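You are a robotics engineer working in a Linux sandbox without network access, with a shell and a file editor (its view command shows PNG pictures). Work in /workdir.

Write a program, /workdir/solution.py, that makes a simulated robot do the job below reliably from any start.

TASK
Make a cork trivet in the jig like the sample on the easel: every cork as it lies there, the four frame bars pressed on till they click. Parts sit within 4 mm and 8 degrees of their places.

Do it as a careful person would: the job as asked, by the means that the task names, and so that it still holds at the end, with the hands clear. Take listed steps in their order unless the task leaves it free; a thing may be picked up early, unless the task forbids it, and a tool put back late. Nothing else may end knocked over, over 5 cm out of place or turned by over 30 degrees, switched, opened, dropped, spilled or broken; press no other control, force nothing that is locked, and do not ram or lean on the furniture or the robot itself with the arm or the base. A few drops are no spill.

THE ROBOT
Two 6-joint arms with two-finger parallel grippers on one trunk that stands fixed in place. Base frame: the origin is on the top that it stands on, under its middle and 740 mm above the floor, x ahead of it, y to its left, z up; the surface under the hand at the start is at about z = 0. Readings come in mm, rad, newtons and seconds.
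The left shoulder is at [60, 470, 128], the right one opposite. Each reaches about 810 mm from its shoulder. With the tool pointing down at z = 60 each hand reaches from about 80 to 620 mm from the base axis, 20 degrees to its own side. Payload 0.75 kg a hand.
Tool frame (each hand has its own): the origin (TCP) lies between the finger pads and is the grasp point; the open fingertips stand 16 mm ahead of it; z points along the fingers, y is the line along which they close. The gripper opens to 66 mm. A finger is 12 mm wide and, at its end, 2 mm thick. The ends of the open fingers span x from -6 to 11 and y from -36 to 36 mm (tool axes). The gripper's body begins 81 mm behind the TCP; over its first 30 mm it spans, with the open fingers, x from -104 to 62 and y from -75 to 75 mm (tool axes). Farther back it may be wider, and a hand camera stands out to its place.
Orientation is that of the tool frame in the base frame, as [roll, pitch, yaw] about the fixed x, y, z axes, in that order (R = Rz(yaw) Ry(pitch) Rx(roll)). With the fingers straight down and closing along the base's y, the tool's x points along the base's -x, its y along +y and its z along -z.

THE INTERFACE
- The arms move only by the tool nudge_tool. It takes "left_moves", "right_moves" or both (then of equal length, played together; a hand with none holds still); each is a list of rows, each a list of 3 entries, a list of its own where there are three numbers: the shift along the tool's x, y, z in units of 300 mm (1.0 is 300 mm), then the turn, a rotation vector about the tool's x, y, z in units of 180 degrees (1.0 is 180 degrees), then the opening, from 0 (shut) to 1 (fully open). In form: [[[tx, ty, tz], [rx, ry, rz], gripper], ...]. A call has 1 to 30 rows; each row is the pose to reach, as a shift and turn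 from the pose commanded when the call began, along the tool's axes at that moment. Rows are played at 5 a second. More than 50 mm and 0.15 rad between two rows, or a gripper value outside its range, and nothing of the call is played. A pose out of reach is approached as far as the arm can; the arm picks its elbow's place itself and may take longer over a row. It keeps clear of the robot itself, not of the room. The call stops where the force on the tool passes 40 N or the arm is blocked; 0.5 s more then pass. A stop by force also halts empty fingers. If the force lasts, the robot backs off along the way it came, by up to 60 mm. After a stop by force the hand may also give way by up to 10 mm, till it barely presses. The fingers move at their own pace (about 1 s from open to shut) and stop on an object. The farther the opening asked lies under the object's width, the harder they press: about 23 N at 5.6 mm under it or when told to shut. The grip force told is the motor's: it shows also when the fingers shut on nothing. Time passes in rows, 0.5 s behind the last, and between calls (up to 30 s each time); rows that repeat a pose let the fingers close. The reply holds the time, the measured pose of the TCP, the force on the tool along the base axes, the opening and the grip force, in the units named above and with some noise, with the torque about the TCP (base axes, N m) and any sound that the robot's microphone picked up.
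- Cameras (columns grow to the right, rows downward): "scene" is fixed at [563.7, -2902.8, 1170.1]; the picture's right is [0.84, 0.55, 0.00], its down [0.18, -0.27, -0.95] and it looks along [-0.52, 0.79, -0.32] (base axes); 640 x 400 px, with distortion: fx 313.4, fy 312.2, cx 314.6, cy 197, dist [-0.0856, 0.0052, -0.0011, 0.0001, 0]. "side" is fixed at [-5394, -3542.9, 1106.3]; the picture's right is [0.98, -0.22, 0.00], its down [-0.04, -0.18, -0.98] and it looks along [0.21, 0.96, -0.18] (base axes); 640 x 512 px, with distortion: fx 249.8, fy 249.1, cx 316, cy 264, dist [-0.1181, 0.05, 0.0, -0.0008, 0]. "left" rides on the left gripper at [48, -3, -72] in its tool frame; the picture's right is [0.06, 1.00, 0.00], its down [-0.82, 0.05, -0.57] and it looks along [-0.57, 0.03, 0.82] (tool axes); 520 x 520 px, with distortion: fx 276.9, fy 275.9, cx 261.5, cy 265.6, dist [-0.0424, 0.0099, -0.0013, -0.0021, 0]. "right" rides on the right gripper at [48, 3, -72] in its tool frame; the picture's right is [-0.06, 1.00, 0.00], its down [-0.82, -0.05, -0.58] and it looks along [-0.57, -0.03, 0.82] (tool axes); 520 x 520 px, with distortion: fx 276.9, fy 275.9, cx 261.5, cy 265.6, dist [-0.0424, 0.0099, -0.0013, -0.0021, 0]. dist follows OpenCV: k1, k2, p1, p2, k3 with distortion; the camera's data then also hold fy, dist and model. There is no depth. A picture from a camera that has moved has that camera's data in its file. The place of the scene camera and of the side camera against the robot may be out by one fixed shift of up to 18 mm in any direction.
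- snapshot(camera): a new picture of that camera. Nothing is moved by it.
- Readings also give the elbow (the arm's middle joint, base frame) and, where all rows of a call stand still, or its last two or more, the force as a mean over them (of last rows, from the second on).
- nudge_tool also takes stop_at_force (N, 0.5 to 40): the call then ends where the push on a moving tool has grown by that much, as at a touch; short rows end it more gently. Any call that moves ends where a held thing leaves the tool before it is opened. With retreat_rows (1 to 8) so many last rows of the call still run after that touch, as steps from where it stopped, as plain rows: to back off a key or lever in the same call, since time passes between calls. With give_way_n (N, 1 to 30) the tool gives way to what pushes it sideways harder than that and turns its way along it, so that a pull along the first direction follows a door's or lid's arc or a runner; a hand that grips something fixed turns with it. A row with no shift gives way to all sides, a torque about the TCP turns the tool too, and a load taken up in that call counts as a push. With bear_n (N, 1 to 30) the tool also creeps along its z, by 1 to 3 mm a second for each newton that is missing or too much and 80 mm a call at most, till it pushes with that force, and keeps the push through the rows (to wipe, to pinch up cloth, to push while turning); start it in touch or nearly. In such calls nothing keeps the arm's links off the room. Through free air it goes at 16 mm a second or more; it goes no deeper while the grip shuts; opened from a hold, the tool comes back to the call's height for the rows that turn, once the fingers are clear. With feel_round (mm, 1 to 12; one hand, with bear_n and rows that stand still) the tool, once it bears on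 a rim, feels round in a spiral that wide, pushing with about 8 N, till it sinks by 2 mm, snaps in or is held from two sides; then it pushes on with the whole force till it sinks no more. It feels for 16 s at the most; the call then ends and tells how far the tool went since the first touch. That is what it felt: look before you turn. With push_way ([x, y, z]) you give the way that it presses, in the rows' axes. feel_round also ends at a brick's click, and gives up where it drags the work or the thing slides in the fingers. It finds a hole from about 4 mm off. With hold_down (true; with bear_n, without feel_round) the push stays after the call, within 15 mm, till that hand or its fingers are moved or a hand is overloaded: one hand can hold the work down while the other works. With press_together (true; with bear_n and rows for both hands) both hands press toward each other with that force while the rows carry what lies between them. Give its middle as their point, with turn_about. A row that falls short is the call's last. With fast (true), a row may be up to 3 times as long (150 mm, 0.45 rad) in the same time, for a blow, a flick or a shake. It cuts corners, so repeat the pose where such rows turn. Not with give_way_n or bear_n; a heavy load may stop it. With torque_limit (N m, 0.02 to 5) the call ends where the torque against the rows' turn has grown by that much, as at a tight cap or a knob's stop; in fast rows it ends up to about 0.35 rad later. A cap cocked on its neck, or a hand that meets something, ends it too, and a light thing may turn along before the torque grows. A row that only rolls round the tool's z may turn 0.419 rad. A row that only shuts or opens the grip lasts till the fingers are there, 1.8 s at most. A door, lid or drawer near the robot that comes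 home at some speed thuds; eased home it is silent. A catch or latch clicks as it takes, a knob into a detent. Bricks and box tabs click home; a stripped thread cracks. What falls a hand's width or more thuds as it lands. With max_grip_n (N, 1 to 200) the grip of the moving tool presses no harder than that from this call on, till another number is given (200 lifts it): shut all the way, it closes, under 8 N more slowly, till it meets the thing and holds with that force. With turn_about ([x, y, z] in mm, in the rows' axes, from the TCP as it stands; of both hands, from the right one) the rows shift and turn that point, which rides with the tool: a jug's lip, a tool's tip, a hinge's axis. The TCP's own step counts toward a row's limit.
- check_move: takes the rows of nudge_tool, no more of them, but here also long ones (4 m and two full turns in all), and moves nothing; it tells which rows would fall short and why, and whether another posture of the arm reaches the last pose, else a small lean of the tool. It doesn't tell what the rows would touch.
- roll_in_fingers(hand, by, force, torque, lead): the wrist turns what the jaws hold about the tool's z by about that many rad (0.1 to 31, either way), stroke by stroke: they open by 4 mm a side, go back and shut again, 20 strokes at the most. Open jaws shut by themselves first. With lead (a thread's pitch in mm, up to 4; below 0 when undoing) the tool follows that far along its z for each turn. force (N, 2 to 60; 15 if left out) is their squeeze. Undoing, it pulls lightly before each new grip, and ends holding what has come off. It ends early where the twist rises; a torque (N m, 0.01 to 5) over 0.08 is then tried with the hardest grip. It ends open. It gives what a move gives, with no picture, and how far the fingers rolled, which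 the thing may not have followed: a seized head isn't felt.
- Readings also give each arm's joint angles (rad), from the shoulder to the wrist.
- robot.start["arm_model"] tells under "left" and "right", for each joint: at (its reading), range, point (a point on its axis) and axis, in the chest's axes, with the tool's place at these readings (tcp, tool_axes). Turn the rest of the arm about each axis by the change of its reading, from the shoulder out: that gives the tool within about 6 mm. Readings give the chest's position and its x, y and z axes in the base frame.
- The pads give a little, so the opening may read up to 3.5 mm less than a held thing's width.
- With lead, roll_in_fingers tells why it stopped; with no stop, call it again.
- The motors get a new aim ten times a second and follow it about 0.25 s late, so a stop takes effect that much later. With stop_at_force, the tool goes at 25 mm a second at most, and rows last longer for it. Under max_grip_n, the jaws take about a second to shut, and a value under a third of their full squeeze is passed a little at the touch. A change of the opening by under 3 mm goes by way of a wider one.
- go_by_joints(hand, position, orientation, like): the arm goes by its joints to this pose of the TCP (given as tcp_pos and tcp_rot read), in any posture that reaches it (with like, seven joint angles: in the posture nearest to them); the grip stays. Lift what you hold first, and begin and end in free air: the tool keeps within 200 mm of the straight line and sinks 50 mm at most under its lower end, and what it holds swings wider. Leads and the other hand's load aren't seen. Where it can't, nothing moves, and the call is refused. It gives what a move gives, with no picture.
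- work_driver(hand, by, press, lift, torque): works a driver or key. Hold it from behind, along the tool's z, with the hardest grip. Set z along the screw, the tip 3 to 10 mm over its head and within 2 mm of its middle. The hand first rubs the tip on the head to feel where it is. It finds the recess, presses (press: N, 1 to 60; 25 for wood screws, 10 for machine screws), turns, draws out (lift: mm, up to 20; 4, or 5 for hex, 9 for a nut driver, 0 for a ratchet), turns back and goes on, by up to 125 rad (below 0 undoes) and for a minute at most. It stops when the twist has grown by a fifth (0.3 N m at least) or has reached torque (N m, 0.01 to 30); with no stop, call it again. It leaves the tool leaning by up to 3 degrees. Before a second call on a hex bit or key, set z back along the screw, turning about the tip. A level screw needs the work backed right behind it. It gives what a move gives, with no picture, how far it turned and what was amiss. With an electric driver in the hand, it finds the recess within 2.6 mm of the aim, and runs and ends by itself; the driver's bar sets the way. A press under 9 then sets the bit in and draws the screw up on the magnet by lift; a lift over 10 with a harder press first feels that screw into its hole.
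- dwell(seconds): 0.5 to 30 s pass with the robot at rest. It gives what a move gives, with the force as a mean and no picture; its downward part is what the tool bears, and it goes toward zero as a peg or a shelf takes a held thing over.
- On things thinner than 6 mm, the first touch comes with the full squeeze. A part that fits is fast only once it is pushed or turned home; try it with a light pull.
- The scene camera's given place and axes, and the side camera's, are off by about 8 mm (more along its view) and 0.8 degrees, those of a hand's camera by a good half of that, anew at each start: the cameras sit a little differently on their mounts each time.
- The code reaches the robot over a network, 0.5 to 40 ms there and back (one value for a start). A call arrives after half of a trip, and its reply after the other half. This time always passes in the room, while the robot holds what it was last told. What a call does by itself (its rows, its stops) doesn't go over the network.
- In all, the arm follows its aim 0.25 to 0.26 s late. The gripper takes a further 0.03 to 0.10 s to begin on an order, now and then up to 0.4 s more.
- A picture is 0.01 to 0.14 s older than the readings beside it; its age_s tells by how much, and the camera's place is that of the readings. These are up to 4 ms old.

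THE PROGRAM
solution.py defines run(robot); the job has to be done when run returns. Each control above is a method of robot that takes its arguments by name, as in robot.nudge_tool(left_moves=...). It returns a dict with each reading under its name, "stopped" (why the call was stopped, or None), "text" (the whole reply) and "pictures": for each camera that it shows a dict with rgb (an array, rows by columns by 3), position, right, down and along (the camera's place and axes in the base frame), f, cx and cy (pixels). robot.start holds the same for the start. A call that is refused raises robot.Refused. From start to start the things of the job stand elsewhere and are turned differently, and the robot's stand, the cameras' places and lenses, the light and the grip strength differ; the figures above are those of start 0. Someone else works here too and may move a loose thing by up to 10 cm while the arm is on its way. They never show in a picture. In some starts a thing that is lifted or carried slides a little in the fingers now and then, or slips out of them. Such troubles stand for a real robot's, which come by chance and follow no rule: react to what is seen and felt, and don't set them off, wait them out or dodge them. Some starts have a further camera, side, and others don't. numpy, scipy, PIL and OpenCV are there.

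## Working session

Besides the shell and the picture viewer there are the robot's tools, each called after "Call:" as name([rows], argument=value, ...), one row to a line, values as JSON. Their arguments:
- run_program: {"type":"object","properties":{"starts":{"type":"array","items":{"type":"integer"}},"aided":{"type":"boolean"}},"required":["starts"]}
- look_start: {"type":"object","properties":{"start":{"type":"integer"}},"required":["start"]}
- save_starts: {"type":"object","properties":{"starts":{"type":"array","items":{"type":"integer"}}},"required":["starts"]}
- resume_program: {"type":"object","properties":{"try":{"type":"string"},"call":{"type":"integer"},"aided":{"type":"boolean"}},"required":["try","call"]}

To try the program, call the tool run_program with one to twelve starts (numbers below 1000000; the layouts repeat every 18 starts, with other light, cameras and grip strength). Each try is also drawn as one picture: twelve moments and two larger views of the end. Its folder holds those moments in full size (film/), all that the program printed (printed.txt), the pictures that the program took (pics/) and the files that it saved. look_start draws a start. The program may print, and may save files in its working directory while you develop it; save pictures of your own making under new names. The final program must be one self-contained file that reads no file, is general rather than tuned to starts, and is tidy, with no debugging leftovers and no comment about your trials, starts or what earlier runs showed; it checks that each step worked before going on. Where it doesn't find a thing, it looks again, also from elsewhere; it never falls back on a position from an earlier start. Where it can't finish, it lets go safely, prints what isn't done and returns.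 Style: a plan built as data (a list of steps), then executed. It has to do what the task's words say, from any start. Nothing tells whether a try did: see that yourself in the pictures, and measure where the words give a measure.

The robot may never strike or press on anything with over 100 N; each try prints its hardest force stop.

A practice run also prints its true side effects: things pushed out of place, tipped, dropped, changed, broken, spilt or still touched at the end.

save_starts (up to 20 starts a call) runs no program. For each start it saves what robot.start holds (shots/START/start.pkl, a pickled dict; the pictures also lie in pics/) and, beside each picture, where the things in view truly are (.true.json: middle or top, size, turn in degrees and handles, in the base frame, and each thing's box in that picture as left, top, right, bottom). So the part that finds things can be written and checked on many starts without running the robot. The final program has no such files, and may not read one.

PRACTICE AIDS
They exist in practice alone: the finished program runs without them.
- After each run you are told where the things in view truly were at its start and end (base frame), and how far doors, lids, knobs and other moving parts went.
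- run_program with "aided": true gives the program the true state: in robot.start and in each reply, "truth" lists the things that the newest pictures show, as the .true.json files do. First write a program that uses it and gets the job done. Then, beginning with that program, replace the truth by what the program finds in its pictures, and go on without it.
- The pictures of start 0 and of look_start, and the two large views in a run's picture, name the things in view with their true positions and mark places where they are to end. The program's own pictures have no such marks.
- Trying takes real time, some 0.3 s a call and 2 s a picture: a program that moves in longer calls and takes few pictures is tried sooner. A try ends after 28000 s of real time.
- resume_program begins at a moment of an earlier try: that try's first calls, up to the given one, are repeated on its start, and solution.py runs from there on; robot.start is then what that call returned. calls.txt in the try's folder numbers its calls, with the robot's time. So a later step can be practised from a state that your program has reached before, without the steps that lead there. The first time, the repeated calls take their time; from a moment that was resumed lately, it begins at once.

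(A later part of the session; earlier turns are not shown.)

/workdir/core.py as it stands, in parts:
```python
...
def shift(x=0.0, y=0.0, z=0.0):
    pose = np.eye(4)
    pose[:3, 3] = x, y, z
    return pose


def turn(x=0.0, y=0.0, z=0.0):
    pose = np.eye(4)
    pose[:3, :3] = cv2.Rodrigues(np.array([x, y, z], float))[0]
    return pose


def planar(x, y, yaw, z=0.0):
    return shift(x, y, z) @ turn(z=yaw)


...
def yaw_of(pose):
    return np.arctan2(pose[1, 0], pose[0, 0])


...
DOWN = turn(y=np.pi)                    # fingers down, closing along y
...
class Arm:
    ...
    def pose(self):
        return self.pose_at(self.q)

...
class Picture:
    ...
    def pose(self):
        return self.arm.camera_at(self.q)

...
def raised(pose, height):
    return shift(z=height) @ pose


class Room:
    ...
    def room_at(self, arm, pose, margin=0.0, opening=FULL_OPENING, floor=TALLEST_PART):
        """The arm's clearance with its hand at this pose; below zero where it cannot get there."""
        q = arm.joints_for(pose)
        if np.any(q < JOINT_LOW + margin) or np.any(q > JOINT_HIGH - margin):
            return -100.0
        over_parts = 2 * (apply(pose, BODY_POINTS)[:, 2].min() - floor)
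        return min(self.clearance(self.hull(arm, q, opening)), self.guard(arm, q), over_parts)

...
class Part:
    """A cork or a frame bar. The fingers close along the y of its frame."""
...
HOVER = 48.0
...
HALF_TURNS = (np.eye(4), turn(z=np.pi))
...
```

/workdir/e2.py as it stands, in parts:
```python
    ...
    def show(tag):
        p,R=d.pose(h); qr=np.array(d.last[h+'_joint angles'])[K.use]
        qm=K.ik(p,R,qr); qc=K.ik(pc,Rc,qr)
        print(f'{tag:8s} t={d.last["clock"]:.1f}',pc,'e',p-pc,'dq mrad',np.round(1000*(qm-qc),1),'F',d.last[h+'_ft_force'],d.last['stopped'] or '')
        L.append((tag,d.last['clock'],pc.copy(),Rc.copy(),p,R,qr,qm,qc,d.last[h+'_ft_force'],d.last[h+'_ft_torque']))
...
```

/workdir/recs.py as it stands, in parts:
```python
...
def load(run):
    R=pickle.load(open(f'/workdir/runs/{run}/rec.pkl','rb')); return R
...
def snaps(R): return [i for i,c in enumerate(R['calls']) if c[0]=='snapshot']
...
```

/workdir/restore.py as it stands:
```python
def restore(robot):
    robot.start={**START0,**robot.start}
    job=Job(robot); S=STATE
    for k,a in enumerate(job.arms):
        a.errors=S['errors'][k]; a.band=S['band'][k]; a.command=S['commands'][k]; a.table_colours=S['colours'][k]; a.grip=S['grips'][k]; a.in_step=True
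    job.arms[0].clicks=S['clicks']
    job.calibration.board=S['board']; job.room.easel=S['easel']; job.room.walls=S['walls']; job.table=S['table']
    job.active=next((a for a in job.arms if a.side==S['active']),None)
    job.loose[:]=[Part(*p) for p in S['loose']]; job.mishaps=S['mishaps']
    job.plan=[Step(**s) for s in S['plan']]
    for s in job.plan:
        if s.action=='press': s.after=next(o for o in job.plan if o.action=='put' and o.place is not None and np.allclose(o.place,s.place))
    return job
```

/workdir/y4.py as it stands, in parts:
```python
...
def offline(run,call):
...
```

```bash
cd /workdir; cat y4.py y6.py; cat t7.py; cat build.py; cat src/dev.py
```

```text
# offline job from a noted state
import core as C,numpy as np,time
from core import *
from recs import *
np.set_printoptions(precision=2,suppress=True,linewidth=200)
class Fake: Refused=Exception
def offline(run,call):
    R=load(run); S=[n for n in R['notes'] if n['tag']=='state' and n['call']<=call][-1]
    rb=Fake(); rb.start={**R['start'],**[c[2] for c in R['calls'][:S['call']+1] if c[0]=='nudge_tool'][-1]}
    g=dict(vars(C)); g.update(START0=R['start'],STATE=S); exec(open('restore.py').read(),g); job=g['restore'](rb)
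    def spots(kind):
        x,y,z=HALF_SIZE[kind]; outline=box_points(np.linspace(-x,x,5),[-y,y],[0])
        sp=[planar(*p,z) for p in box_points(range(60,520,24),range(-400,401,24),np.arange(6)*np.pi/6)]
        def free(p):
            pts=apply(p,outline)
            return np.abs(apply(inverse(job.board),pts)[:,:2]).max(1).min()>120 and job.room.clearance(pts)>24 and not any(o.covers(pts,30).any() for o in job.loose)
        return [p for p in sp if free(p)]
    job.free_spots=cache(spots); return job
if __name__=='__main__':
    job=offline('024_start0',368)
    for p in job.loose:
        if p.kind=='short': bar=p
    keys=list(itertools.product(job.arms,range(18)))
    print(bar.place,yaw_of(bar.pose),{(a.side,k):round(v[0],2) for (a,k),v in job.planner.takes(bar,keys).items()})
    for r in (70,75,80,85,90,100):
        out=''
        for th in range(-90,91,15):
            t=np.radians(th); c=Part('pale',planar(r*np.cos(t),r*np.sin(t),t,12))
            w=job.planner.takes(c,[(a,0) for a in job.arms]); out+=f' {min([v[0] for v in w.values()],default=9.9):.1f}'
        print(r,out)
# Monte Carlo: parts moved by 4..10 cm; which last resorts reach them
import sys,t7,core,pickle
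from core import *
from multiprocessing import Pool
import collections
def anyway(room,poses,least,opening):
    for arm in room.arms:
        for h in poses:
            if norm(arm.shoulder[:2]-h[:2,3])<820 and room.room_at(arm,h,0.02,opening)>least and room.room_at(arm,raised(h,HOVER),0.02)>least: return True
    return False
def grasp_poses(p,tilts,leans):
    if p.kind in CORKS: base=[p.pose@s@DOWN for s in HALF_TURNS]
    elif p.kind=='gold': base=[p.pose@shift(z=4)@turn(z=k*np.pi/6)@DOWN for k in range(12)]
    else: base=[p.pose@shift(x,0,0)@s@DOWN for x in (-HALF_SIZE[p.kind][0]+10,0,HALF_SIZE[p.kind][0]-10) for s in HALF_TURNS]
    return [raised(b@turn(y=t)@turn(x=l),2) for b in base for t in tilts for l in leans]
def one(k):
    s,arms,room,parts=t7.scene(k); rng=np.random.default_rng(k); pl=Planner(room,lambda:[]); res=[]
    for p in parts:
        for _ in range(4 if p.kind in CORKS else 40):
            r,a=rng.uniform(40,100),rng.uniform(0,7); q=Part(p.kind,planar(p.place[0]+r*np.cos(a),p.place[1]+r*np.sin(a),yaw_of(p.pose)+rng.uniform(-.5,.5),HALF_SIZE[p.kind][2]))
            pts=apply(q.pose,box_points(np.linspace(-1,1,5)*HALF_SIZE[p.kind][0],[-HALF_SIZE[p.kind][1],HALF_SIZE[p.kind][1]],[-5]))
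            if room.clearance(pts)<8 or np.abs(apply(inverse(s['board']),pts)[:,:2]).max(1).min()<100: continue
            near=sorted(arms,key=lambda a:norm(a.shoulder[:2]-q.place[:2]))
            if any(pl.takes(q,[(arm,g)]) for arm in near for g in range(len(grips(q.kind)))): v=0
            elif anyway(room,grasp_poses(q,np.arange(-.9,.91,.15),LEANS),6,q.opening): v=1
            elif anyway(room,grasp_poses(q,np.arange(-.9,.91,.15),LEANS+(.46,-.46)),0,q.opening): v=2
            elif anyway(room,[hand_pose(apply(q.pose,[x*(HALF_SIZE[p.kind][0]-8),0,HALF_SIZE[p.kind][2]]),yw,t) for x in (-1,0,1) for yw in np.arange(24)*np.pi/12 for t in np.arange(-1.05,1.06,.15)],6,0): v=3
            else: v=4
            res.append((k,p.kind,v,q.pose))
    return res
if __name__=='__main__':
    with Pool(2) as P: R=sum(P.map(one,list(t7.S)),[])
    pickle.dump(R,open('moved.pkl','wb'))
    for kind in HALF_SIZE: print(kind,sorted(collections.Counter(r[2] for r in R if r[1]==kind).items()))
# offline test of planner and routes with ideal arms
import pickle, sys, time, numpy as np, core
from core import *
np.set_printoptions(precision=2,suppress=True,linewidth=200)
S=pickle.load(open('scenes.pkl','rb'))
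class Fake:
    Refused=Exception
class IArm(Arm):
    qq=None
    @property
    def q(self): return Arm.q.fget(self) if self.qq is None else self.qq
def scene(k):
    s=S[k]; rb=Fake(); rb.start=s['start']
    arms=[IArm(rb,h) for h in ('left','right')]
    for a,e in zip(arms,s['errors']): a.errors=e
    room=Room(arms); room.easel=s['easel']; room.walls=s['walls']
    parts=[Part(kind,pose) for sc,kind,pose in s['parts'] if sc>0.55]
    return s,arms,room,parts
def spots(s,loose):
    def f(kind):
        dist=cv2.distanceTransform((s['table']>0.6).astype(np.uint8),cv2.DIST_L2,3)*3
        x,y,z=HALF_SIZE[kind]; outline=box_points(np.linspace(-x,x,5),[-y,y],[0])
        sp=[planar(*p,z) for p in box_points(range(60,520,24),range(-400,401,24),np.arange(6)*np.pi/6)]
        cells=(np.array([apply(p,outline) for p in sp])-s['places'][0,0])[...,1::-1]/3
        return [p for p,g in zip(sp,sample(dist,cells).min(1)) if g>24]
    return f
def go(room,a,pose):
    path=room.route(a,pose); c=room.path_clearance(a,path); a.qq=path[-1]
    return c,len(path),max(a.pose_at(q)[2,3] for q in path)
if __name__=='__main__':
  for k in (map(int,sys.argv[1:]) if sys.argv[1:] else S):
    s,arms,room,parts=scene(k); pl=Planner(room,lambda: parts); out=''; t0=time.time(); worst=99; top=0
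    for a in arms: a.qq=a.joints_for(hand_pose((330,a.outward*400,280)))
    steps=[('red' if r==1 else 'pale',GROOVES[3*q+r]) for r in (1,0,2) for q in range(4)]+[('gold',GOLD_PLACE)]+[(BARS[q%2],BAR_PLACES[q]) for q in (1,3,0,2)]
    active=None
    for kind,g in steps:
        goal=s['board']@g
        for n in range(3):
            part=min((p for p in parts if p.kind==kind),key=lambda p:norm(p.place-goal[:3,3]))
            m=pl.first_move(part,goal,spots(s,parts))
            if m is None: out+=f' {kind[0]}NONE{part.place[:2].round()}'; parts.remove(part); break
            a=m.arm
            try:
                if active not in (None,a): go(room,active,hand_pose((330,active.outward*400,280)))
                active=a
                c1=go(room,a,raised(m.taking,HOVER)); a.load=Part(kind,m.held)
                c2=go(room,a,raised(m.goal@inverse(a.load.pose),HOVER)); worst=min(worst,c1[0],c2[0]); top=max(top,c2[2])
            except Trouble as e: out+=f" NOWAY({a.side},{a.load is not None},{part.place[:2].round()})"
            a.load=None; parts.remove(part)
            if m.cost>0.5 or not m.final or kind in BARS: out+=f" {kind[0]}{a.side[0].upper()}{m.cost:.1f}"+"~"*int(kind in BARS and m.held[0,0]>0)+('' if m.final else f'>({m.goal[0,3]:.0f},{m.goal[1,3]:.0f})')
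            if m.final:
                if kind in BARS:
                    b,pose=pl.pressing(apply(goal,[0,0,8]),a); out+=f'[{b.side[0]}{pl.effort(b,pose,0):.1f}]'
                break
            parts.append(Part(kind,planar(*m.goal[:2,3],yaw_of(m.goal),HALF_SIZE[kind][2])))
    print(k,out,f'clear {worst:.0f} top {top:.0f} {time.time()-t0:.0f}s',flush=True)
import sys,glob
parts=sorted(glob.glob('/workdir/src/p*.py'))
txt=''.join(open(p).read() for p in parts)
if len(sys.argv)>1 and sys.argv[1]=='final':
    txt=''.join(l for l in txt.splitlines(True) if not l.rstrip().endswith('# dev'))
else:
    open('/workdir/core.py','w').write(txt+'\ndef LOG(*a,**k): pass\ndef NOTE(*a,**k): pass\n')
    txt+='\nmain_run=globals().get("run")\n'+open('/workdir/src/dev.py').read()
    txt+='\n'+(open(sys.argv[1]).read() if len(sys.argv)>1 else 'def dev_main(robot): main_run(robot)\n')
open('/workdir/solution.py','w').write(txt.rstrip()+'\n')
# ---- development only
import pickle as _pickle, traceback as _tb, time as _time
class Recorder:
    def __init__(s,robot): s._r=robot; s.start=robot.start; s.Refused=robot.Refused; s.calls=[]; s.notes=[]; s.log=[]; s.truth=robot.start.get('truth'); s.clock=0
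    def __getattr__(s,name):
        def call(**kw):
            try: r=getattr(s._r,name)(**kw)
            except s.Refused as e: s.calls.append((name,kw,('refused',str(e)))); LOG('REFUSED',name,str(e)[:200]); raise
            keep={k:v for k,v in r.items() if k!='pictures'}
            keep['pictures']={c:{a:(b if a!='rgb' else cv2.imencode('.png',b)[1]) for a,b in p.items()} for c,p in r.get('pictures',{}).items()}
            s.calls.append((name,kw,keep)); s.truth=r.get('truth',s.truth); s.clock=r.get('clock',s.clock)
            if r.get('stopped'): LOG('STOPPED',r['stopped'][:200])
            for l in (r.get('text') or '').splitlines():
                if any(w in l for w in ('sound','heard','leant','click','thud')): LOG('TEXT',l[:200])
            return r
        return call
    def save(s):
        _pickle.dump(dict(start={k:v for k,v in s.start.items() if k!='pictures'},calls=s.calls,notes=s.notes),open('rec.pkl','wb'))
        open('log.txt','w').write('\n'.join(s.log)+'\n')
def LOG(*a):
    REC.log.append(f'[{len(REC.calls)-1} {REC.clock:.0f}s] '+' '.join(f'{x:.2f}' if isinstance(x,(float,np.floating)) else str(x) for x in a))
def NOTE(tag,**k): REC.notes.append(dict(call=len(REC.calls)-1,tag=tag,**k))
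def run(robot):
    global REC
    REC=Recorder(robot); np.set_printoptions(precision=2,suppress=True,linewidth=200); t=_time.time()
    try: dev_main(REC)
    except Exception: print(_tb.format_exc()[-1200:])
    finally: LOG('real',_time.time()-t,'cpu',_time.process_time()); REC.save()
```

```bash
cd /workdir; cat src/p1*.py src/p2*.py; sed -n 284,306p src/p9*.py
```

```text
"""Make a cork trivet in the jig like the sample on the easel.

Each arm first calibrates itself by looking at the board and at its own fingers. The hand
cameras then find the parts and read the sample, a plan is drawn up as a list of steps, and
each step is carried out and checked by sight. Lengths are in mm and angles in rad; poses
are 4 x 4 matrices.
"""
import itertools
from contextlib import suppress
from dataclasses import dataclass, field
from functools import cache, cached_property, partial

import cv2
import numpy as np
from scipy.optimize import least_squares, minimize
from scipy.spatial.transform import Rotation


class Trouble(Exception):
    """Something did not go as it should."""


# ---------------------------------------------------------------------------- geometry

def shift(x=0.0, y=0.0, z=0.0):
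    pose = np.eye(4)
    pose[:3, 3] = x, y, z
    return pose


def turn(x=0.0, y=0.0, z=0.0):
    pose = np.eye(4)
    pose[:3, :3] = cv2.Rodrigues(np.array([x, y, z], float))[0]
    return pose


def planar(x, y, yaw, z=0.0):
    return shift(x, y, z) @ turn(z=yaw)


def from_twist(v):
    return shift(*v[:3]) @ turn(*v[3:])


def to_twist(pose):
    return np.r_[pose[:3, 3], Rotation.from_matrix(pose[:3, :3]).as_rotvec()]


def inverse(pose):
    result = np.eye(4)
    result[:3, :3] = pose[:3, :3].T
    result[:3, 3] = -pose[:3, :3].T @ pose[:3, 3]
    return result


def apply(pose, points):
    return np.asarray(points, float) @ pose[:3, :3].T + pose[:3, 3]


def yaw_of(pose):
    return np.arctan2(pose[1, 0], pose[0, 0])


def wrap(angle, period=2 * np.pi):
    return (angle + period / 2) % period - period / 2


def norm(v, axis=-1):
    return np.linalg.norm(v, axis=axis)


def unit(v):
    v = np.asarray(v, float)
    return v / np.maximum(norm(v), 1e-9)[..., None]


def grid(*axes):
    return np.stack(np.meshgrid(*axes, indexing="ij"), -1).astype(float)


# ---------------------------------------------------------------------------- the arms

UPPER_ARM, ELBOW_BEND, FOREARM, HAND = 305.9, 0.1974, 300.0, 199.3
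JOINT_LOW = np.array([-2.9, -1.7, 0.68, -1.4, 0.25, -2.95])   # the elbow keeps off full stretch
JOINT_HIGH = np.array([2.9, 1.17, 2.9, 1.4, 2.14, 2.95])
LONGEST_REACH, FULL_OPENING = 586.0, 66.0
TIPS = shift(3.4, 0, 16)                # the point between the fingertips, in the tool frame
DOWN = turn(y=np.pi)                    # fingers down, closing along y
CAMERA_MOUNT = {
    "left": shift(47.5, -3, -71.5) @ turn(-0.4901, -0.4613, 1.4603),
    "right": shift(47.5, 3, -71.7) @ turn(-0.4693, -0.4978, 1.5750),
}
# Expected size of an arm's errors: six joint zeros, the sag of three joints, the camera mount.
ERROR_SIZE = np.r_[0.04, 0.03, 0.03, 0.07, 0.05, 0.08, [0.004] * 3, [4.0] * 3, [0.008] * 3]
SHOULDER_BAND_SLOPE = np.array([-57e-6, 30e-6])     # sag and friction grow with each mm of reach


class Arm:
    """One arm: its geometry, its errors as calibrated, and the friction in its joints.

    Joint angles q are as the motors read them. Poses are the true ones, of the fingertips.
    """

    def __init__(self, robot, side):
        self.robot, self.side = robot, side
        self.shoulder = np.add(robot.start["chest position"],
                               robot.start["arm_model"][side]["point"][1])
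        self.outward = np.sign(self.shoulder[1])
        self.errors = np.zeros(len(ERROR_SIZE))
        self.reading = robot.start
        self.grip = 1.0
        self.load = None                # the part held, with its pose in the fingertips' frame
        self.clicks = 0                 # catches heard to take, less those heard to come undone
        self.table_colours = []
        # To move, a joint needs its command to lead it by band[0] +- band[1].
        self.band = np.array([[0, -19, -7, 0, 0, 0], [2.4, 17, 7.5, 1.5, 3.5, 3.5]]).T / 1000
        self.band_spread = np.einsum("j,ab->jab", np.array([1, 4, 3, 2, 2, 2]) ** 2 / 1e6, np.eye(2))
        self.command = self.forward(self.q + self.lead(self.q, 0))
        self.in_step = False

    def forward(self, q):
        """The tool frame at these joint angles."""
        return (shift(*self.shoulder) @ turn(z=q[0]) @ turn(y=q[1] + ELBOW_BEND)
                @ shift(z=UPPER_ARM) @ turn(y=q[2] - ELBOW_BEND) @ shift(z=FOREARM)
                @ turn(z=q[3]) @ turn(y=q[4]) @ turn(z=q[5]) @ shift(z=HAND))

    @staticmethod
    def bend(reach, height):
        """Shoulder and elbow angles that put the wrist there."""
        cosine = (reach ** 2 + height ** 2 - UPPER_ARM ** 2 - FOREARM ** 2) / (2 * UPPER_ARM * FOREARM)
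        elbow = np.arccos(np.clip(cosine, -1, 1))
        inner = np.arctan2(FOREARM * np.sin(elbow), UPPER_ARM + FOREARM * np.cos(elbow))
        return np.arctan2(reach, height) - inner - ELBOW_BEND, elbow + ELBOW_BEND

    def backward(self, tool):
        """The joint angles for this tool frame."""
        wrist = tool[:3, 3] - HAND * tool[:3, 2] - self.shoulder
        waist = np.arctan2(wrist[1], wrist[0])
        shoulder, elbow = self.bend(norm(wrist[:2]), wrist[2])
        m = (turn(z=waist) @ turn(y=shoulder + elbow)).T[:3, :3] @ tool[:3, :3]
        return np.array([waist, shoulder, elbow, np.arctan2(m[1, 2], m[0, 2]),
                         np.arccos(np.clip(m[2, 2], -1, 1)), np.arctan2(m[2, 1], -m[2, 0])])

    @staticmethod
    def joint_error(q, errors):
        upper, fore, hand = np.sin([q[1] + ELBOW_BEND, q[1] + q[2], q[1] + q[2] + q[4]])
        sag = errors[6:9] * [2 * upper + fore, fore + 0.3 * hand, hand]
        return errors[:6] + [0, sag[0], sag[1], 0, sag[2], 0]

    def mount(self, errors=None):
        errors = self.errors if errors is None else errors
        return CAMERA_MOUNT[self.side] @ from_twist(errors[9:])

    def camera_at(self, q, errors=None):
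        errors = self.errors if errors is None else errors
        return self.forward(q + self.joint_error(q, errors)) @ self.mount(errors)

    def pose_at(self, q):
        return self.forward(q + self.joint_error(q, self.errors)) @ TIPS

    def joints_for(self, pose):
        true = self.backward(pose @ inverse(TIPS))
        return true - self.joint_error(true - self.errors[:6], self.errors)

    @property
    def q(self):
        tool = shift(*self.reading[self.side + "_tcp_pos"])
        tool[:3, :3] = Rotation.from_euler("xyz", self.reading[self.side + "_tcp_rot"]).as_matrix()
        return self.backward(tool)

    @property
    def pose(self):
        return self.pose_at(self.q)

    @property
    def opening(self):
        return self.reading[self.side + "_opening"]

    def send(self, commands):
        """Plays commanded tool frames; it is trouble if the arm stops or falls short."""
        rows, last = [], self.command
        for command in commands:
            step = to_twist(inverse(last) @ command)
            count = int(max(norm(step[:3]) / 48, norm(step[3:]) / 0.145)) + 1
            rows += [last @ from_twist(step * (k + 1) / count) for k in range(count)]
            last = command
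        while rows:
            steps = np.array([to_twist(inverse(self.command) @ row) for row in rows[:30]])
            count = int(np.argmax(np.r_[norm(steps[:, 3:]) > 2.9, True]))
            moves = [[(s[:3] / 300).tolist(), (s[3:] / np.pi).tolist(), float(self.grip)]
                     for s in steps[:count]]
            self.reading = self.robot.nudge_tool(**{self.side + "_moves": moves})
            self.command, rows = rows[count - 1], rows[count:]
            heard = str(self.reading.get("heard"))
            self.clicks += heard.count("snap") + heard.count("click") - heard.count("pop")
            faults = [why for name, why in self.reading.items() if name == "stopped" or "out of reach" in name]
            if any(faults):
                self.command, self.in_step = self.forward(self.q), False
                raise Trouble(f"the {self.side} arm fell short: {next(filter(None, faults))}")

    def get_in_step(self):
        """Sets the robot's commanded pose to a known one. Only for free air."""
        if not self.in_step:
            angles = Rotation.from_matrix(self.command[:3, :3]).as_euler("xyz")
            with suppress(self.robot.Refused):
                self.reading = self.robot.go_by_joints(
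                    hand=self.side, position=self.command[:3, 3].tolist(),
                    orientation=angles.tolist(), like=self.reading[self.side + "_joint angles"])
                self.in_step = not self.reading["stopped"]

    def lead(self, q, way):
        """How far each joint's command must lead it against weight and friction."""
        band = self.band.copy()
        band[1] += SHOULDER_BAND_SLOPE * (self.spread(q)[1] - 400)
        return band[:, 0] + way * band[:, 1]

    def follow(self, path, learn=True):
        """Moves through joint angles, each joint led by as much as it needs."""
        start = self.q
        commands, behind, way = [], start, np.zeros(6)
        for q in path:
            moving = np.abs(q - behind) > 0.0008
            way, behind = np.where(moving, np.sign(q - behind), way), np.where(moving, q, behind)
            commands.append(self.forward(q + self.lead(q, way)))
        self.send(commands)
        if learn:
            self.learn_friction(way, norm(path[-1] - start), len(path))

    def learn_friction(self, way, travel, rows):
        """A Kalman update of each joint's band from the lead at which it came to rest."""
        surprise = self.backward(self.command) - self.q - self.lead(self.q, way)
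        drift = np.array([0.7, 1.5, 1.5, 1.5, 1.5, 1.5]) ** 2 / 1e6 * (0.05 + min(4 * travel, 2.0))
        noise = np.array([1.6, 3.5, 4, 2.5, 4, 3]) ** 2 / 1e6 * (1 + (10 * travel / rows) ** 2)
        for j in range(6):
            spread = self.band_spread[j] + np.diag([drift[j], drift[j] / 8])
            if way[j]:
                h = np.array([1.0, way[j]])
                gain = spread @ h / (h @ spread @ h + noise[j])
                self.band[j] += gain * np.clip(surprise[j], -0.012, 0.012)
                spread -= np.outer(gain, h @ spread)
            self.band_spread[j] = spread
        self.band[:, 1] = np.clip(self.band[:, 1], 0.0005, [0.006, 0.03, 0.012, 0.006, 0.008, 0.008])

    def line(self, goal, step):
        """Joint angles along the straight way from here to a pose."""
        here = self.pose
        move = to_twist(inverse(here) @ goal)
        count = int(max(norm(move[:3]) / step, norm(move[3:]) / 0.08)) + 1
        return [np.clip(self.joints_for(here @ from_twist(move * (k + 1) / count)), JOINT_LOW - 0.08, JOINT_HIGH + 0.03)
                for k in range(count)]

    def slide(self, goal, step=8.0, learn=True):
        self.follow(self.line(goal, step), learn)

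    def settle(self, goal, tolerance, step=8.0):
        """Slides to a pose and nudges the hand until it rests this near to it; tells how near it got."""
        for attempt in range(7):
            path = self.line(goal, 3.0 if attempt else step)
            self.follow(path + path[-1:])
            miss = norm((self.pose - goal)[:3, 3] * [1, 1, 0.4])
            LOG("    settle", attempt, (self.pose - goal)[:3, 3])  # dev
            if miss < tolerance * (1 + 0.1 * attempt) or (attempt and miss > 6):
                break
        return miss

    @staticmethod
    def spread(q):
        """A posture as waist angle, the wrist's reach and height, and the hand's three angles."""
        reach = UPPER_ARM * np.sin(q[1] + ELBOW_BEND) + FOREARM * np.sin(q[1] + q[2])
        height = UPPER_ARM * np.cos(q[1] + ELBOW_BEND) + FOREARM * np.cos(q[1] + q[2])
        return np.array([q[0], reach, height, q[3], q[1] + q[2] + q[4], q[5]])

    def gather(self, waist, reach, height, roll, pitch, spin):
        shoulder, elbow = self.bend(reach, height)
        q = np.array([waist, shoulder, elbow, roll, pitch - shoulder - elbow, spin])
        return np.clip(q, JOINT_LOW - 0.08, JOINT_HIGH + 0.03)

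    def drawn_in(self, q, reach, rise, swing):
        """This posture with the wrist raised, swung round the shoulder and no farther out than reach."""
        posture = self.spread(q) + [swing, 0, rise, 0, 0, 0]
        posture[1] = min(posture[1], reach, np.sqrt(max(LONGEST_REACH ** 2 - posture[2] ** 2, 0)))
        return self.gather(*posture)

    def sweep(self, start, end, step=32.0):
        """Joint angles along an arc round the shoulder, with the wrist's height changing evenly."""
        a, b = self.spread(start), self.spread(end)
        change = b - a
        far = norm(change * [max(a[1], b[1]), 1, 1, HAND, HAND, 0])
        count = int(max(far / step, (abs(change[5] - change[0]) + norm(change[3:5])) / 0.13)) + 1
        return [self.gather(*(a + change * (k + 1) / count)) for k in range(count)]

    def set_opening(self, opening):
        self.grip = float(np.clip(opening / FULL_OPENING, 0, 1))
        rows = int(abs(opening - self.opening) / 13) + 2
        self.send([self.command] * rows)


        for part in self.loose:
            free &= ~part.covers(view.places, 0)
        room = cv2.distanceTransform(free.astype(np.uint8), cv2.DIST_L2, 3) * view.step
        outline = box_points(np.linspace(-x, x, 5), [-y, y], [0])
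        spots = [planar(*place, z) for place in box_points(range(60, 520, 24), range(-400, 401, 24), np.arange(6) * np.pi / 6)]
        gaps = view.at(room, np.array([apply(spot, outline) for spot in spots])).min(1)
        return [spot for spot, gap in zip(spots, gaps) if gap > 24]

    # ------------------------------------------------------------------------ taking

    def sight(self, picture, part):
        """The exact pose of a part that should lie about here, or None."""
        view = self.view_around(picture, part.place, max(HALF_SIZE[part.kind]) + 45)
        guesses = [part]
        for guess in find_parts(view, [part.kind], 0.4):
            if norm((guess.place - part.place)[:2]) < 20 and not part.astray:
                yaw = yaw_of(part.pose) + wrap(yaw_of(guess.pose) - yaw_of(part.pose), np.pi) * (part.kind != "gold")
                guesses.insert(-1, Part(part.kind, planar(*guess.place[:2], yaw, part.place[2])))
        poses = (measure_lying(picture, guess) for guess in guesses)
        return next((pose for pose in poses if pose is not None), None)

    def approach(self, kind, goal):
        """Brings a hand over a part of this kind, following it if it was moved; returns the move for it."""
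```

```bash
cd /workdir; cat src/p6*.py; ls runs/027_start16; cat recs.py | head -50
```

```text
# ---------------------------------------------------------------------------- finding things

CORKS, BARS = ("pale", "red"), ("long", "short")
CORK_RADIUS, CORK_HALF, CORK_RING = 12.0, 22.0, 16.8
CAP_RADIUS, HOLE_RADIUS = 12.2, 3.6
PEG_PLACE = {"long": 58.0, "short": 36.0}
HALF_SIZE = {"pale": (12, 22, 12), "red": (12, 22, 12), "gold": (13, 13, 13.5), "long": (78, 9, 8), "short": (59.5, 9, 8)}
REST_HEIGHT = {"pale": 18.0, "red": 18.0, "gold": 13.5, "long": 8.0, "short": 8.0}
LIKELY = 0.55                           # the score above which a part is believed
# The corks' places on the board, quarter by quarter from the outer to the inner groove.
# A cork's axis is the y of its frame, and here it points out to the frame bar; so does a bar's y.
GROOVES = [quarter @ shift(across, 37, 20) for quarter in QUARTERS for across in (47.6, 22.8, -1.9)]
BAR_PLACES = [quarter @ shift(69, 0, 16) @ turn(z=-np.pi / 2) for quarter in QUARTERS]
GOLD_PLACE = planar(0, 0, np.pi / 4, 21.5)


@dataclass(eq=False)
class Part:
    """A cork or a frame bar. The fingers close along the y of its frame."""
    kind: str
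    pose: np.ndarray
    score: float = 1.0                  # how well the pictures bear it out
    astray: bool = False                # whether it has fallen and may lie aslant or on other things

    @property
    def place(self):
        return self.pose[:3, 3]

    @property
    def width(self):
        return 2 * HALF_SIZE[self.kind][1]

    @property
    def rough(self):
        """Whether it is a fallen bar, of which only the axis is known."""
        return self.astray and self.kind in BARS

    @property
    def opening(self):
        """How wide the fingers open to take it."""
        return self.width + (17 if self.rough else 11)

    def corners(self, margin=0.0):
        return apply(self.pose, box_points(*[[-half - margin, half + margin] for half in HALF_SIZE[self.kind]]))

    def covers(self, points, margin):
        return np.all(np.abs(apply(inverse(self.pose), points)[..., :2]) < np.add(HALF_SIZE[self.kind][:2], margin), -1)

    def overlaps(self, other):
        return self.covers(other.place, 7) or other.covers(self.place, 7)


class TopView:
    """The colours that some pictures show on level planes over a part of the table."""

    def __init__(self, pictures, low, high, step, hidden=None):
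        self.pictures, self.step = pictures, step
        self.places = grid(np.arange(low[0], high[0], step), np.arange(low[1], high[1], step), [0])[:, :, 0]
        self.maps, self.seen = {}, [picture.colours["seen"].copy() for picture in pictures]
        for picture, seen in zip(pictures, self.seen):
            if hidden is not None:
                cover(seen, picture, hidden)

    def map(self, colour, heights):
        """How surely each place has this colour at all of these heights. Near and steep views count most."""
        if (colour, heights) not in self.maps:
            total, weights = 0, 1e-30
            for picture, seen in zip(self.pictures, self.seen):
                pixels, eye = [picture.project(self.places + [0, 0, z]) for z in heights], picture.pose[:3, 3]
                value, weight = (np.min([sample(mask, at) for at in pixels], axis=0) for mask in (picture.colours[colour], seen))
                weight = weight * eye[2] ** 2 / norm(self.places - eye) ** 4
                total, weights = total + value * weight, weights + weight
            self.maps[colour, heights] = (total / weights).astype(np.float32)
        return self.maps[colour, heights]

    def at(self, values, points):
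        """A map's values at these points."""
        return sample(values, (points - self.places[0, 0])[..., 1::-1] / self.step)

    def score(self, pattern, yaw):
        """How well a pattern of (weight, colour, heights, points) fits at each place."""
        score = 0
        for weight, colour, heights, points in pattern:
            cells = np.round(apply(turn(z=yaw), points)[:, :2] / self.step).astype(int)
            half = np.abs(cells).max()
            kernel = np.zeros((2 * half + 1,) * 2, np.float32)
            np.add.at(kernel, tuple((cells + half).T), weight / len(cells))
            score = score + cv2.filter2D(self.map(colour, heights), -1, kernel, borderType=cv2.BORDER_CONSTANT)
        return score

    def search(self, pattern, yaws, least):
        """The score and pose of each place where the pattern fits best locally, the best first."""
        best, best_yaw = np.full((2, *self.places.shape[:2]), -1, np.float32)
        for yaw in yaws:
            score = cv2.GaussianBlur(self.score(pattern, yaw), (0, 0), 0.8)
            best, best_yaw = np.maximum(best, score), np.where(score > best, yaw, best_yaw)
        peaks = np.argwhere((best > least) & (best >= cv2.dilate(best, np.ones((7, 7)))))
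        found = [(best[i, j], planar(*self.places[i, j, :2], best_yaw[i, j])) for i, j in peaks]
        return sorted(found, key=lambda hit: -hit[0])


def cover(mask, picture, corners):
    """Blanks out what a convex thing with these corners hides in a picture."""
    pairs = np.array(list(itertools.combinations(corners, 2)))
    pixels = picture.project(pairs[:, :1] + np.linspace(0, 1, 12)[:, None] * (pairs[:, 1:] - pairs[:, :1]))
    pixels = pixels[pixels[..., 0] > -999]
    if len(pixels) > 2:
        cv2.fillConvexPoly(mask, cv2.convexHull(pixels.astype(np.int32)), 0)


def strips(xs, ys):
    """Points filling a rectangle and its mirror images."""
    points = box_points(np.arange(xs[0], xs[1] + 0.1), np.arange(ys[0], ys[1] + 0.1), [0])
    return np.vstack([points * [sx, sy, 1] for sx in (-1, 1) for sy in (-1, 1)])


def ring(inner, outer):
    points = strips((0, outer), (0, outer))
    return points[(norm(points) >= inner) & (norm(points) <= outer)]


def cork_pattern(colour):
    return [(1, colour, (11, 21), strips((0, 9), (0, 19))),
            (-0.5, colour, (11, 21), strips((14, 20), (0, 19))), (-0.5, colour, (11, 21), strips((0, 9), (25, 31)))]


def bar_pattern(half):
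    return [(0.3, "brown", (2, 14), strips((0, half - 4), (0, 6))), (0.1, "warm", (2, 14), strips((0, half - 16), (0, 6))),
            (0.3, "warm", (2, 14), strips((half - 16, half - 4), (0, 6))), (0.3, "table", (8,), strips((0, half), (15, 22))),
            (-0.9, "warm", (2, 14), strips((0, half), (13, 20))), (-0.5, "cork", (14,), strips((0, half - 4), (0, 6))),
            (-0.5, "warm", (2, 14), strips((half + 3, half + 15), (0, 6)))]


def sample_frame(easel):
    return easel @ shift(z=SAMPLE_HEIGHT) @ turn(y=-SAMPLE_LEAN)


def easel_pattern():
    """Level strips of the label, the sample's frame bars and its corks."""
    pattern = []
    for weight, colour, up, out, across in [
            (0.15, "white", 95, 0, (0, 85)), (0.15, "white", 127, 0, (0, 85)), (0.1, "brown", 69, 24, (0, 75)),
            (0.1, "brown", -69, 24, (0, 75)), (0.1, "cork", 30, 30, (0, 55)), (0.1, "cork", -30, 30, (0, 55)),
            (0.15, "brown", 30, 24, (64, 74)), (0.15, "brown", -30, 24, (64, 74)),
            (-0.3, "white", 111, 0, (98, 115)), (-0.2, "white", 82, 0, (0, 85))]:
        x, _, z = apply(sample_frame(np.eye(4)), [up, 0, out])
        pattern.append((weight, colour, (round(z),), strips((0, 1), across) + [x, 0, 0]))
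    return pattern


PATTERNS = {
    "pale": cork_pattern("pale"), "red": cork_pattern("red"),
    "long": bar_pattern(HALF_SIZE["long"][0]), "short": bar_pattern(HALF_SIZE["short"][0]),
    "gold": [(0.6, "warm", (4, 24), ring(0, 10)), (0.6, "gold", (25,), ring(0, 10)), (-0.9, "warm", (4, 24), ring(16, 24))]}
EASEL_CORNERS = np.vstack([box_points([-78, 102], [-100, 100], [0]), box_points([-78], [-100, 100], [45]),
                           box_points([10], [-100, 100], [180]), box_points([75, 102], [-100, 100], [202])])


def find_easel(pictures):
    """The easel's pose, from a coarse search before the robot and then a fine one."""
    pose = planar(500, 0, 0)
    for reach, step, turns in (((350, 500), 6, range(-60, 61, 6)), (150, 2, range(-8, 9))):
        view = TopView(pictures, pose[:2, 3] - reach, pose[:2, 3] + reach, step)
        hits = view.search(easel_pattern(), yaw_of(pose) + np.radians(turns), 0.45)
        if not hits:
            raise Trouble("the sample is not to be seen")
        pose = hits[0][1]
    return pose


def read_sample(pictures, easel):
    """The colour of the cork in each groove of the sample, or None where that is not plain."""
    votes = np.zeros((len(GROOVES), 3))
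    for picture in pictures:
        frame = sample_frame(easel)
        if unit(picture.pose[:3, 3] - frame[:3, 3]) @ frame[:3, 2] > 0.7:
            pixels = picture.project([apply(frame @ groove, box_points([-4, 0, 4], [-10, -5, 0, 5, 10], [10]))
                                      for groove in GROOVES])
            votes += np.transpose([sample(picture.colours[name], pixels).mean(1) for name in ("pale", "red", "seen")])
    return [None if max(pale, red) < max(0.5, 0.5 * seen) else "pale" if pale > red else "red" for pale, red, seen in votes]


def read_pegs(pictures, board):
    """The kind of bar for each side of the board: the pegs of a long one stand farther apart."""
    choices, votes = [BARS * 2, BARS[::-1] * 2], np.zeros(2)
    for picture in pictures:
        blue = np.log(picture.rgb[..., 2] + 20)
        busy = norm(np.dstack(np.gradient(blue))) * picture.colours["seen"] * picture.colours["warm"]
        for k, kinds in enumerate(choices):
            pegs = [apply(board @ place @ shift(s * PEG_PLACE[kind]), box_points(*[range(-3, 4)] * 3))
                    for kind, place in zip(kinds, BAR_PLACES) for s in (-1, 1)]
            votes[k] += sample(busy, picture.project(pegs)).sum()
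    LOG("pegs", votes)  # dev
    return choices[votes.argmax()]


def find_table(pictures, middle, hidden):
    """How far the table goes ahead and to each side, and which of these edges have a wall."""
    view = TopView(pictures, middle - [300, 850], middle + [650, 850], 6, hidden)
    edges, walls = [], []
    for way in np.array([(1, 0), (0, 1), (0, -1)]):
        out, along = view.places[..., :2] @ way, (view.places[..., :2] - middle) @ way[::-1]
        band, axis = np.abs(along) < (450 if way[0] else 220), int(way[0] != 0)
        table, wall, seen = ((view.map(name, (0,)) * band).sum(axis) for name in ("table", "wall", "seen"))
        out = out.mean(axis)
        table_end = out[table > np.maximum(0.3 * seen, 8)].max()
        beyond = (out > table_end + 10) & (out < table_end + 80)
        edges.append((way, table_end))
        if wall[beyond].sum() >= 0.7 * seen[beyond].sum():
            walls.append(edges[-1])
    return edges, walls


def find_parts(view, kinds, least):
    """The parts of these kinds that score at least this much in a top view, the best first."""
    found, kept = [], []
    for kind in kinds:
        ends = box_points([-HALF_SIZE[kind][0] - 8, HALF_SIZE[kind][0] + 8], [0], [0])
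        for score, pose in view.search(PATTERNS[kind], [0.0] if kind == "gold" else np.radians(np.arange(0, 180, 6)), least):
            if kind in BARS and view.at(view.map("seen", (8,)), apply(pose, ends)).min() < 0.5:
                score = min(score, LIKELY)      # its length is not certain
            found.append(Part(kind, raised(pose, REST_HEIGHT[kind]), score))
    for part in sorted(found, key=lambda part: -part.score):
        if not any(part.overlaps(other) for other in kept):
            kept.append(part)
    return kept


calls.txt
film
film.png
log.txt
pics
printed.txt
rec.pkl
solution.py
# dev: load a recorded run
import pickle,cv2,numpy as np,glob
def load(run):
    R=pickle.load(open(f'/workdir/runs/{run}/rec.pkl','rb')); return R
def img(R,i):
    r=R['calls'][i][2]; (c,p),=r['pictures'].items(); p=dict(p); p['rgb']=cv2.imdecode(p['rgb'],1); return c,p
def snaps(R): return [i for i,c in enumerate(R['calls']) if c[0]=='snapshot']
def show(run,out='v/a.png',idx=None,cols=5,size=330):
    from montage import montage
    R=load(run); S=snaps(R) if idx is None else idx
    montage([img(R,i)[1]['rgb'][...,::-1].copy() for i in S],out,cols=cols,size=size,labels=[f'{i} {img(R,i)[0]}' for i in S])
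if __name__=='__main__':
    import sys
    a=sys.argv
    show(a[1],idx=eval(a[2]) if len(a)>2 and a[2]!='-' else None,cols=int(a[3]) if len(a)>3 else 5,size=int(a[4]) if len(a)>4 else 330)
```

```bash
cd /workdir; cat > y7.py <<'EOF'
from y4 import *
job=offline('027_start16',349)
print([(p.kind,p.place,round(yaw_of(p.pose),2)) for p in job.loose]); print(job.room.easel[:2,3],yaw_of(job.room.easel),job.room.walls)
bar=[p for p in job.loose if p.kind=='short'][0]
R=load('027_start16')
EOF
python y7.py; grep -n "STEP setting" runs/027_start16/log.txt | head -5; awk '/^\[349 /,/^\[375 /' runs/027_start16/log.txt | grep -v settle | head -40
```

```text
[('long', array([500. , 371.1,   8. ]), np.float64(1.26)), ('long', array([566. , 314.1,   8. ]), np.float64(1.57))]
[506. 116.] 0.0698131700797732 [(array([1, 0]), np.float64(761.7083698947436)), (array([0, 1]), np.float64(732.0995110086068))]
301:[305 454s] STEP setting the left bar on its pegs short
332:[349 529s] STEP setting the right bar on its pegs short
594:[615 1253s] STEP setting the right bar on its pegs short
789:[826 1851s] STEP setting the right bar on its pegs short
1046:[1117 2628s] STEP setting the right bar on its pegs short
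[349 529s]   board 68 39 [-0.35 -0.41 -1.77  0.    0.    0.  ] [19.17 13.05]
[349 529s] STEP setting the right bar on its pegs short
[351 531s]   noted s(559,-20)94
[351 531s]   move none [559.  -19.9   8. ] 0.94
[353 534s]   noted s(559,-20)55
[355 539s]   noted s(559,-20)55 g(383,-92)48
[357 544s]   noted s(559,-20)55
[360 555s]   noted s(559,-18)55
[360 555s]   move none [559.  -19.9   8. ] 0.55
[362 558s]   noted s(559,-18)55
[364 565s]   noted s(557,-18)55
[366 571s]   noted s(559,-16)55
[369 582s]   noted s(559,-18)55
[384 604s]   noted s(557,-19)55 l(500,371)81 l(566,314)75
[387 616s]   noted 
[389 621s]   noted 
[391 626s]   noted 
[394 637s]   noted 
[402 654s]   board 101 38 [ 0.62 -0.63  0.27  0.   -0.    0.  ] [ 8.88 16.06]
[402 654s]   measure red 3 [ nan  nan  nan  nan 0.58 0.71] [ 0.08 -1.23  0.1  -0.   -0.    0.  ]
[402 654s]   sits laying the middle cork of the far left quarter [ 0.08 -1.23  0.1  -0.   -0.    0.  ]
[402 654s]   board 101 38 [ 0.62 -0.63  0.27  0.   -0.    0.  ] [ 8.88 16.06]
[402 654s]   measure red 3 [ nan  nan  nan  nan 0.58 0.88] [-0.07  1.42 -0.34 -0.    0.   -0.  ]
[402 654s]   sits laying the middle cork of the near left quarter [-0.07  1.42 -0.34 -0.    0.   -0.  ]
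[402 654s]   board 101 38 [ 0.62 -0.63  0.27  0.   -0.    0.  ] [ 8.88 16.06]
[402 654s]   measure red 3 [ nan  nan  nan  nan 0.54 0.83] [0.04 1.35 0.03 0.   0.   0.  ]
[402 654s]   sits laying the middle cork of the near right quarter [0.04 1.35 0.03 0.   0.   0.  ]
[402 654s]   board 101 38 [ 0.62 -0.63  0.27  0.   -0.    0.  ] [ 8.88 16.06]
[402 654s]   measure red 3 [ nan  nan  nan  nan 0.62 0.5 ] [-0.01 -0.18 -0.06  0.   -0.   -0.  ]
[402 654s]   sits laying the middle cork of the far right quarter [-0.01 -0.18 -0.06  0.   -0.   -0.  ]
[402 654s]   board 101 38 [ 0.62 -0.63  0.27  0.   -0.    0.  ] [ 8.88 16.06]
[402 654s]   measure pale 1 [ nan  nan  nan  nan 1.   0.92] [ 0.09 -0.69 -0.18 -0.   -0.    0.  ]
[402 654s]   sits laying the outer cork of the far left quarter [ 0.09 -0.69 -0.18 -0.   -0.    0.  ]
[402 654s]   board 101 38 [ 0.62 -0.63  0.27  0.   -0.    0.  ] [ 8.88 16.06]
[402 654s]   measure pale 1 [ nan  nan  nan  nan 1.   0.72] [ 0.06  1.24 -0.55 -0.    0.   -0.01]
[402 654s]   sits laying the outer cork of the near left quarter [ 0.06  1.24 -0.55 -0.    0.   -0.01]
[402 654s]   board 101 38 [ 0.62 -0.63  0.27  0.   -0.    0.  ] [ 8.88 16.06]
[402 654s]   measure pale 1 [ nan  nan  nan  nan 1.   0.96] [ 0.02  1.86 -0.75 -0.    0.    0.  ]
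[402 654s]   sits laying the outer cork of the near right quarter [ 0.02  1.86 -0.75 -0.    0.    0.  ]
[402 654s]   board 101 38 [ 0.62 -0.63  0.27  0.   -0.    0.  ] [ 8.88 16.06]Traceback (most recent call last):
  File "/workdir/y7.py", line 4, in <module>
    bar=[p for p in job.loose if p.kind=='short'][0]
        ~~~~~~~~~~~~~~~~~~~~~~~~~~~~~~~~~~~~~~~~~^^^
IndexError: list index out of range
```

```bash
cd /workdir; cat >> y7.py <<'EOF'
EOF
cat > y7.py <<'EOF'
from y4 import *
job=offline('027_start16',349)
R=load('027_start16')
tr=[t for t in R['calls'][351][2]['truth']]
print([(t['name'],t.get('centre'),t.get('yaw')) for t in tr if 'bar' in t['name'] or 'easel' in t['name'] or 'sample' in t['name']])
bar=Part('short',planar(560,-17,0.0,8))
room=job.room
for arm in job.arms:
  for lean in (0,.24,.36,.46,-.24,-.36,-.46):
    best=[]
    for x in (-48,-30,0,30,48):
      for h,half in enumerate(HALF_TURNS):
        for t in np.arange(-1.05,1.06,.15):
            p=raised(bar.pose@shift(x,0,0)@half@DOWN@turn(y=t)@turn(x=lean),2)
            best.append((min(room.room_at(arm,p,0.02,bar.opening),room.room_at(arm,raised(p,HOVER),0.02)),x,h,round(t,2)))
    print(arm.side,lean,[tuple(np.round(b,2).tolist()) for b in sorted(best)[::-1][:3]])
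show('027_start16',idx=[i for i in snaps(R) if 349<=i<=369][:6],cols=3,size=420)
EOF
python y7.py
```

```text
[('long frame bar', [567.0, 318.0, 8.0], -88.0), ('long frame bar', [498.0, 373.0, 8.0], -110.0), ('short frame bar', [321.0, 168.0, 17.0], 90.0), ('short frame bar', [560.0, -16.0, 8.0], 90.0), ('sample trivet', [524.0, 120.0, 98.0], -86.0)]
left 0 [(-19.22, -48.0, 0.0, -0.75), (-53.12, -30.0, 0.0, -0.9), (-53.12, -48.0, 0.0, -0.9)]
left 0.24 [(-30.75, -48.0, 0.0, -0.75), (-30.89, -30.0, 0.0, -0.75), (-31.44, -48.0, 0.0, -0.6)]
left 0.36 [(-37.96, -48.0, 0.0, -0.6), (-40.53, -48.0, 0.0, -0.75), (-42.97, -30.0, 0.0, -0.75)]
left 0.46 [(-46.84, -48.0, 0.0, -0.6), (-55.17, -48.0, 0.0, -0.45), (-56.54, -30.0, 0.0, -0.75)]
left -0.24 [(-43.67, -48.0, 1.0, 0.6), (-44.33, -48.0, 1.0, 0.45), (-46.4, -30.0, 1.0, 0.6)]
left -0.36 [(-50.58, -30.0, 1.0, 0.45), (-55.4, -48.0, 1.0, 0.6), (-55.52, -48.0, 1.0, 0.45)]
left -0.46 [(-55.08, -48.0, 1.0, 0.3), (-56.26, -30.0, 1.0, 0.45), (-59.54, 0.0, 1.0, 0.45)]
right 0 [(-15.43, -48.0, 0.0, -0.6), (-18.0, -30.0, 0.0, -0.6), (-19.22, -30.0, 0.0, -0.75)]
right 0.24 [(-9.42, -48.0, 1.0, 0.45), (-13.05, -30.0, 1.0, 0.3), (-14.31, -48.0, 1.0, 0.3)]
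right 0.36 [(-0.81, -48.0, 1.0, 0.3), (-2.82, -30.0, 1.0, 0.3), (-2.87, -48.0, 1.0, 0.15)]
right 0.46 [(7.79, 0.0, 1.0, 0.3), (6.0, -30.0, 1.0, 0.15), (5.84, -30.0, 1.0, 0.3)]
right -0.24 [(-4.23, -48.0, 0.0, -0.45), (-4.79, -48.0, 0.0, -0.6), (-5.26, -30.0, 0.0, -0.6)]
right -0.36 [(2.04, -48.0, 0.0, -0.45), (-0.93, -48.0, 0.0, -0.15), (-0.95, -30.0, 0.0, -0.3)]
right -0.46 [(7.93, 0.0, 0.0, -0.3), (6.0, -30.0, 0.0, -0.15), (5.84, -30.0, 0.0, -0.3)]
```

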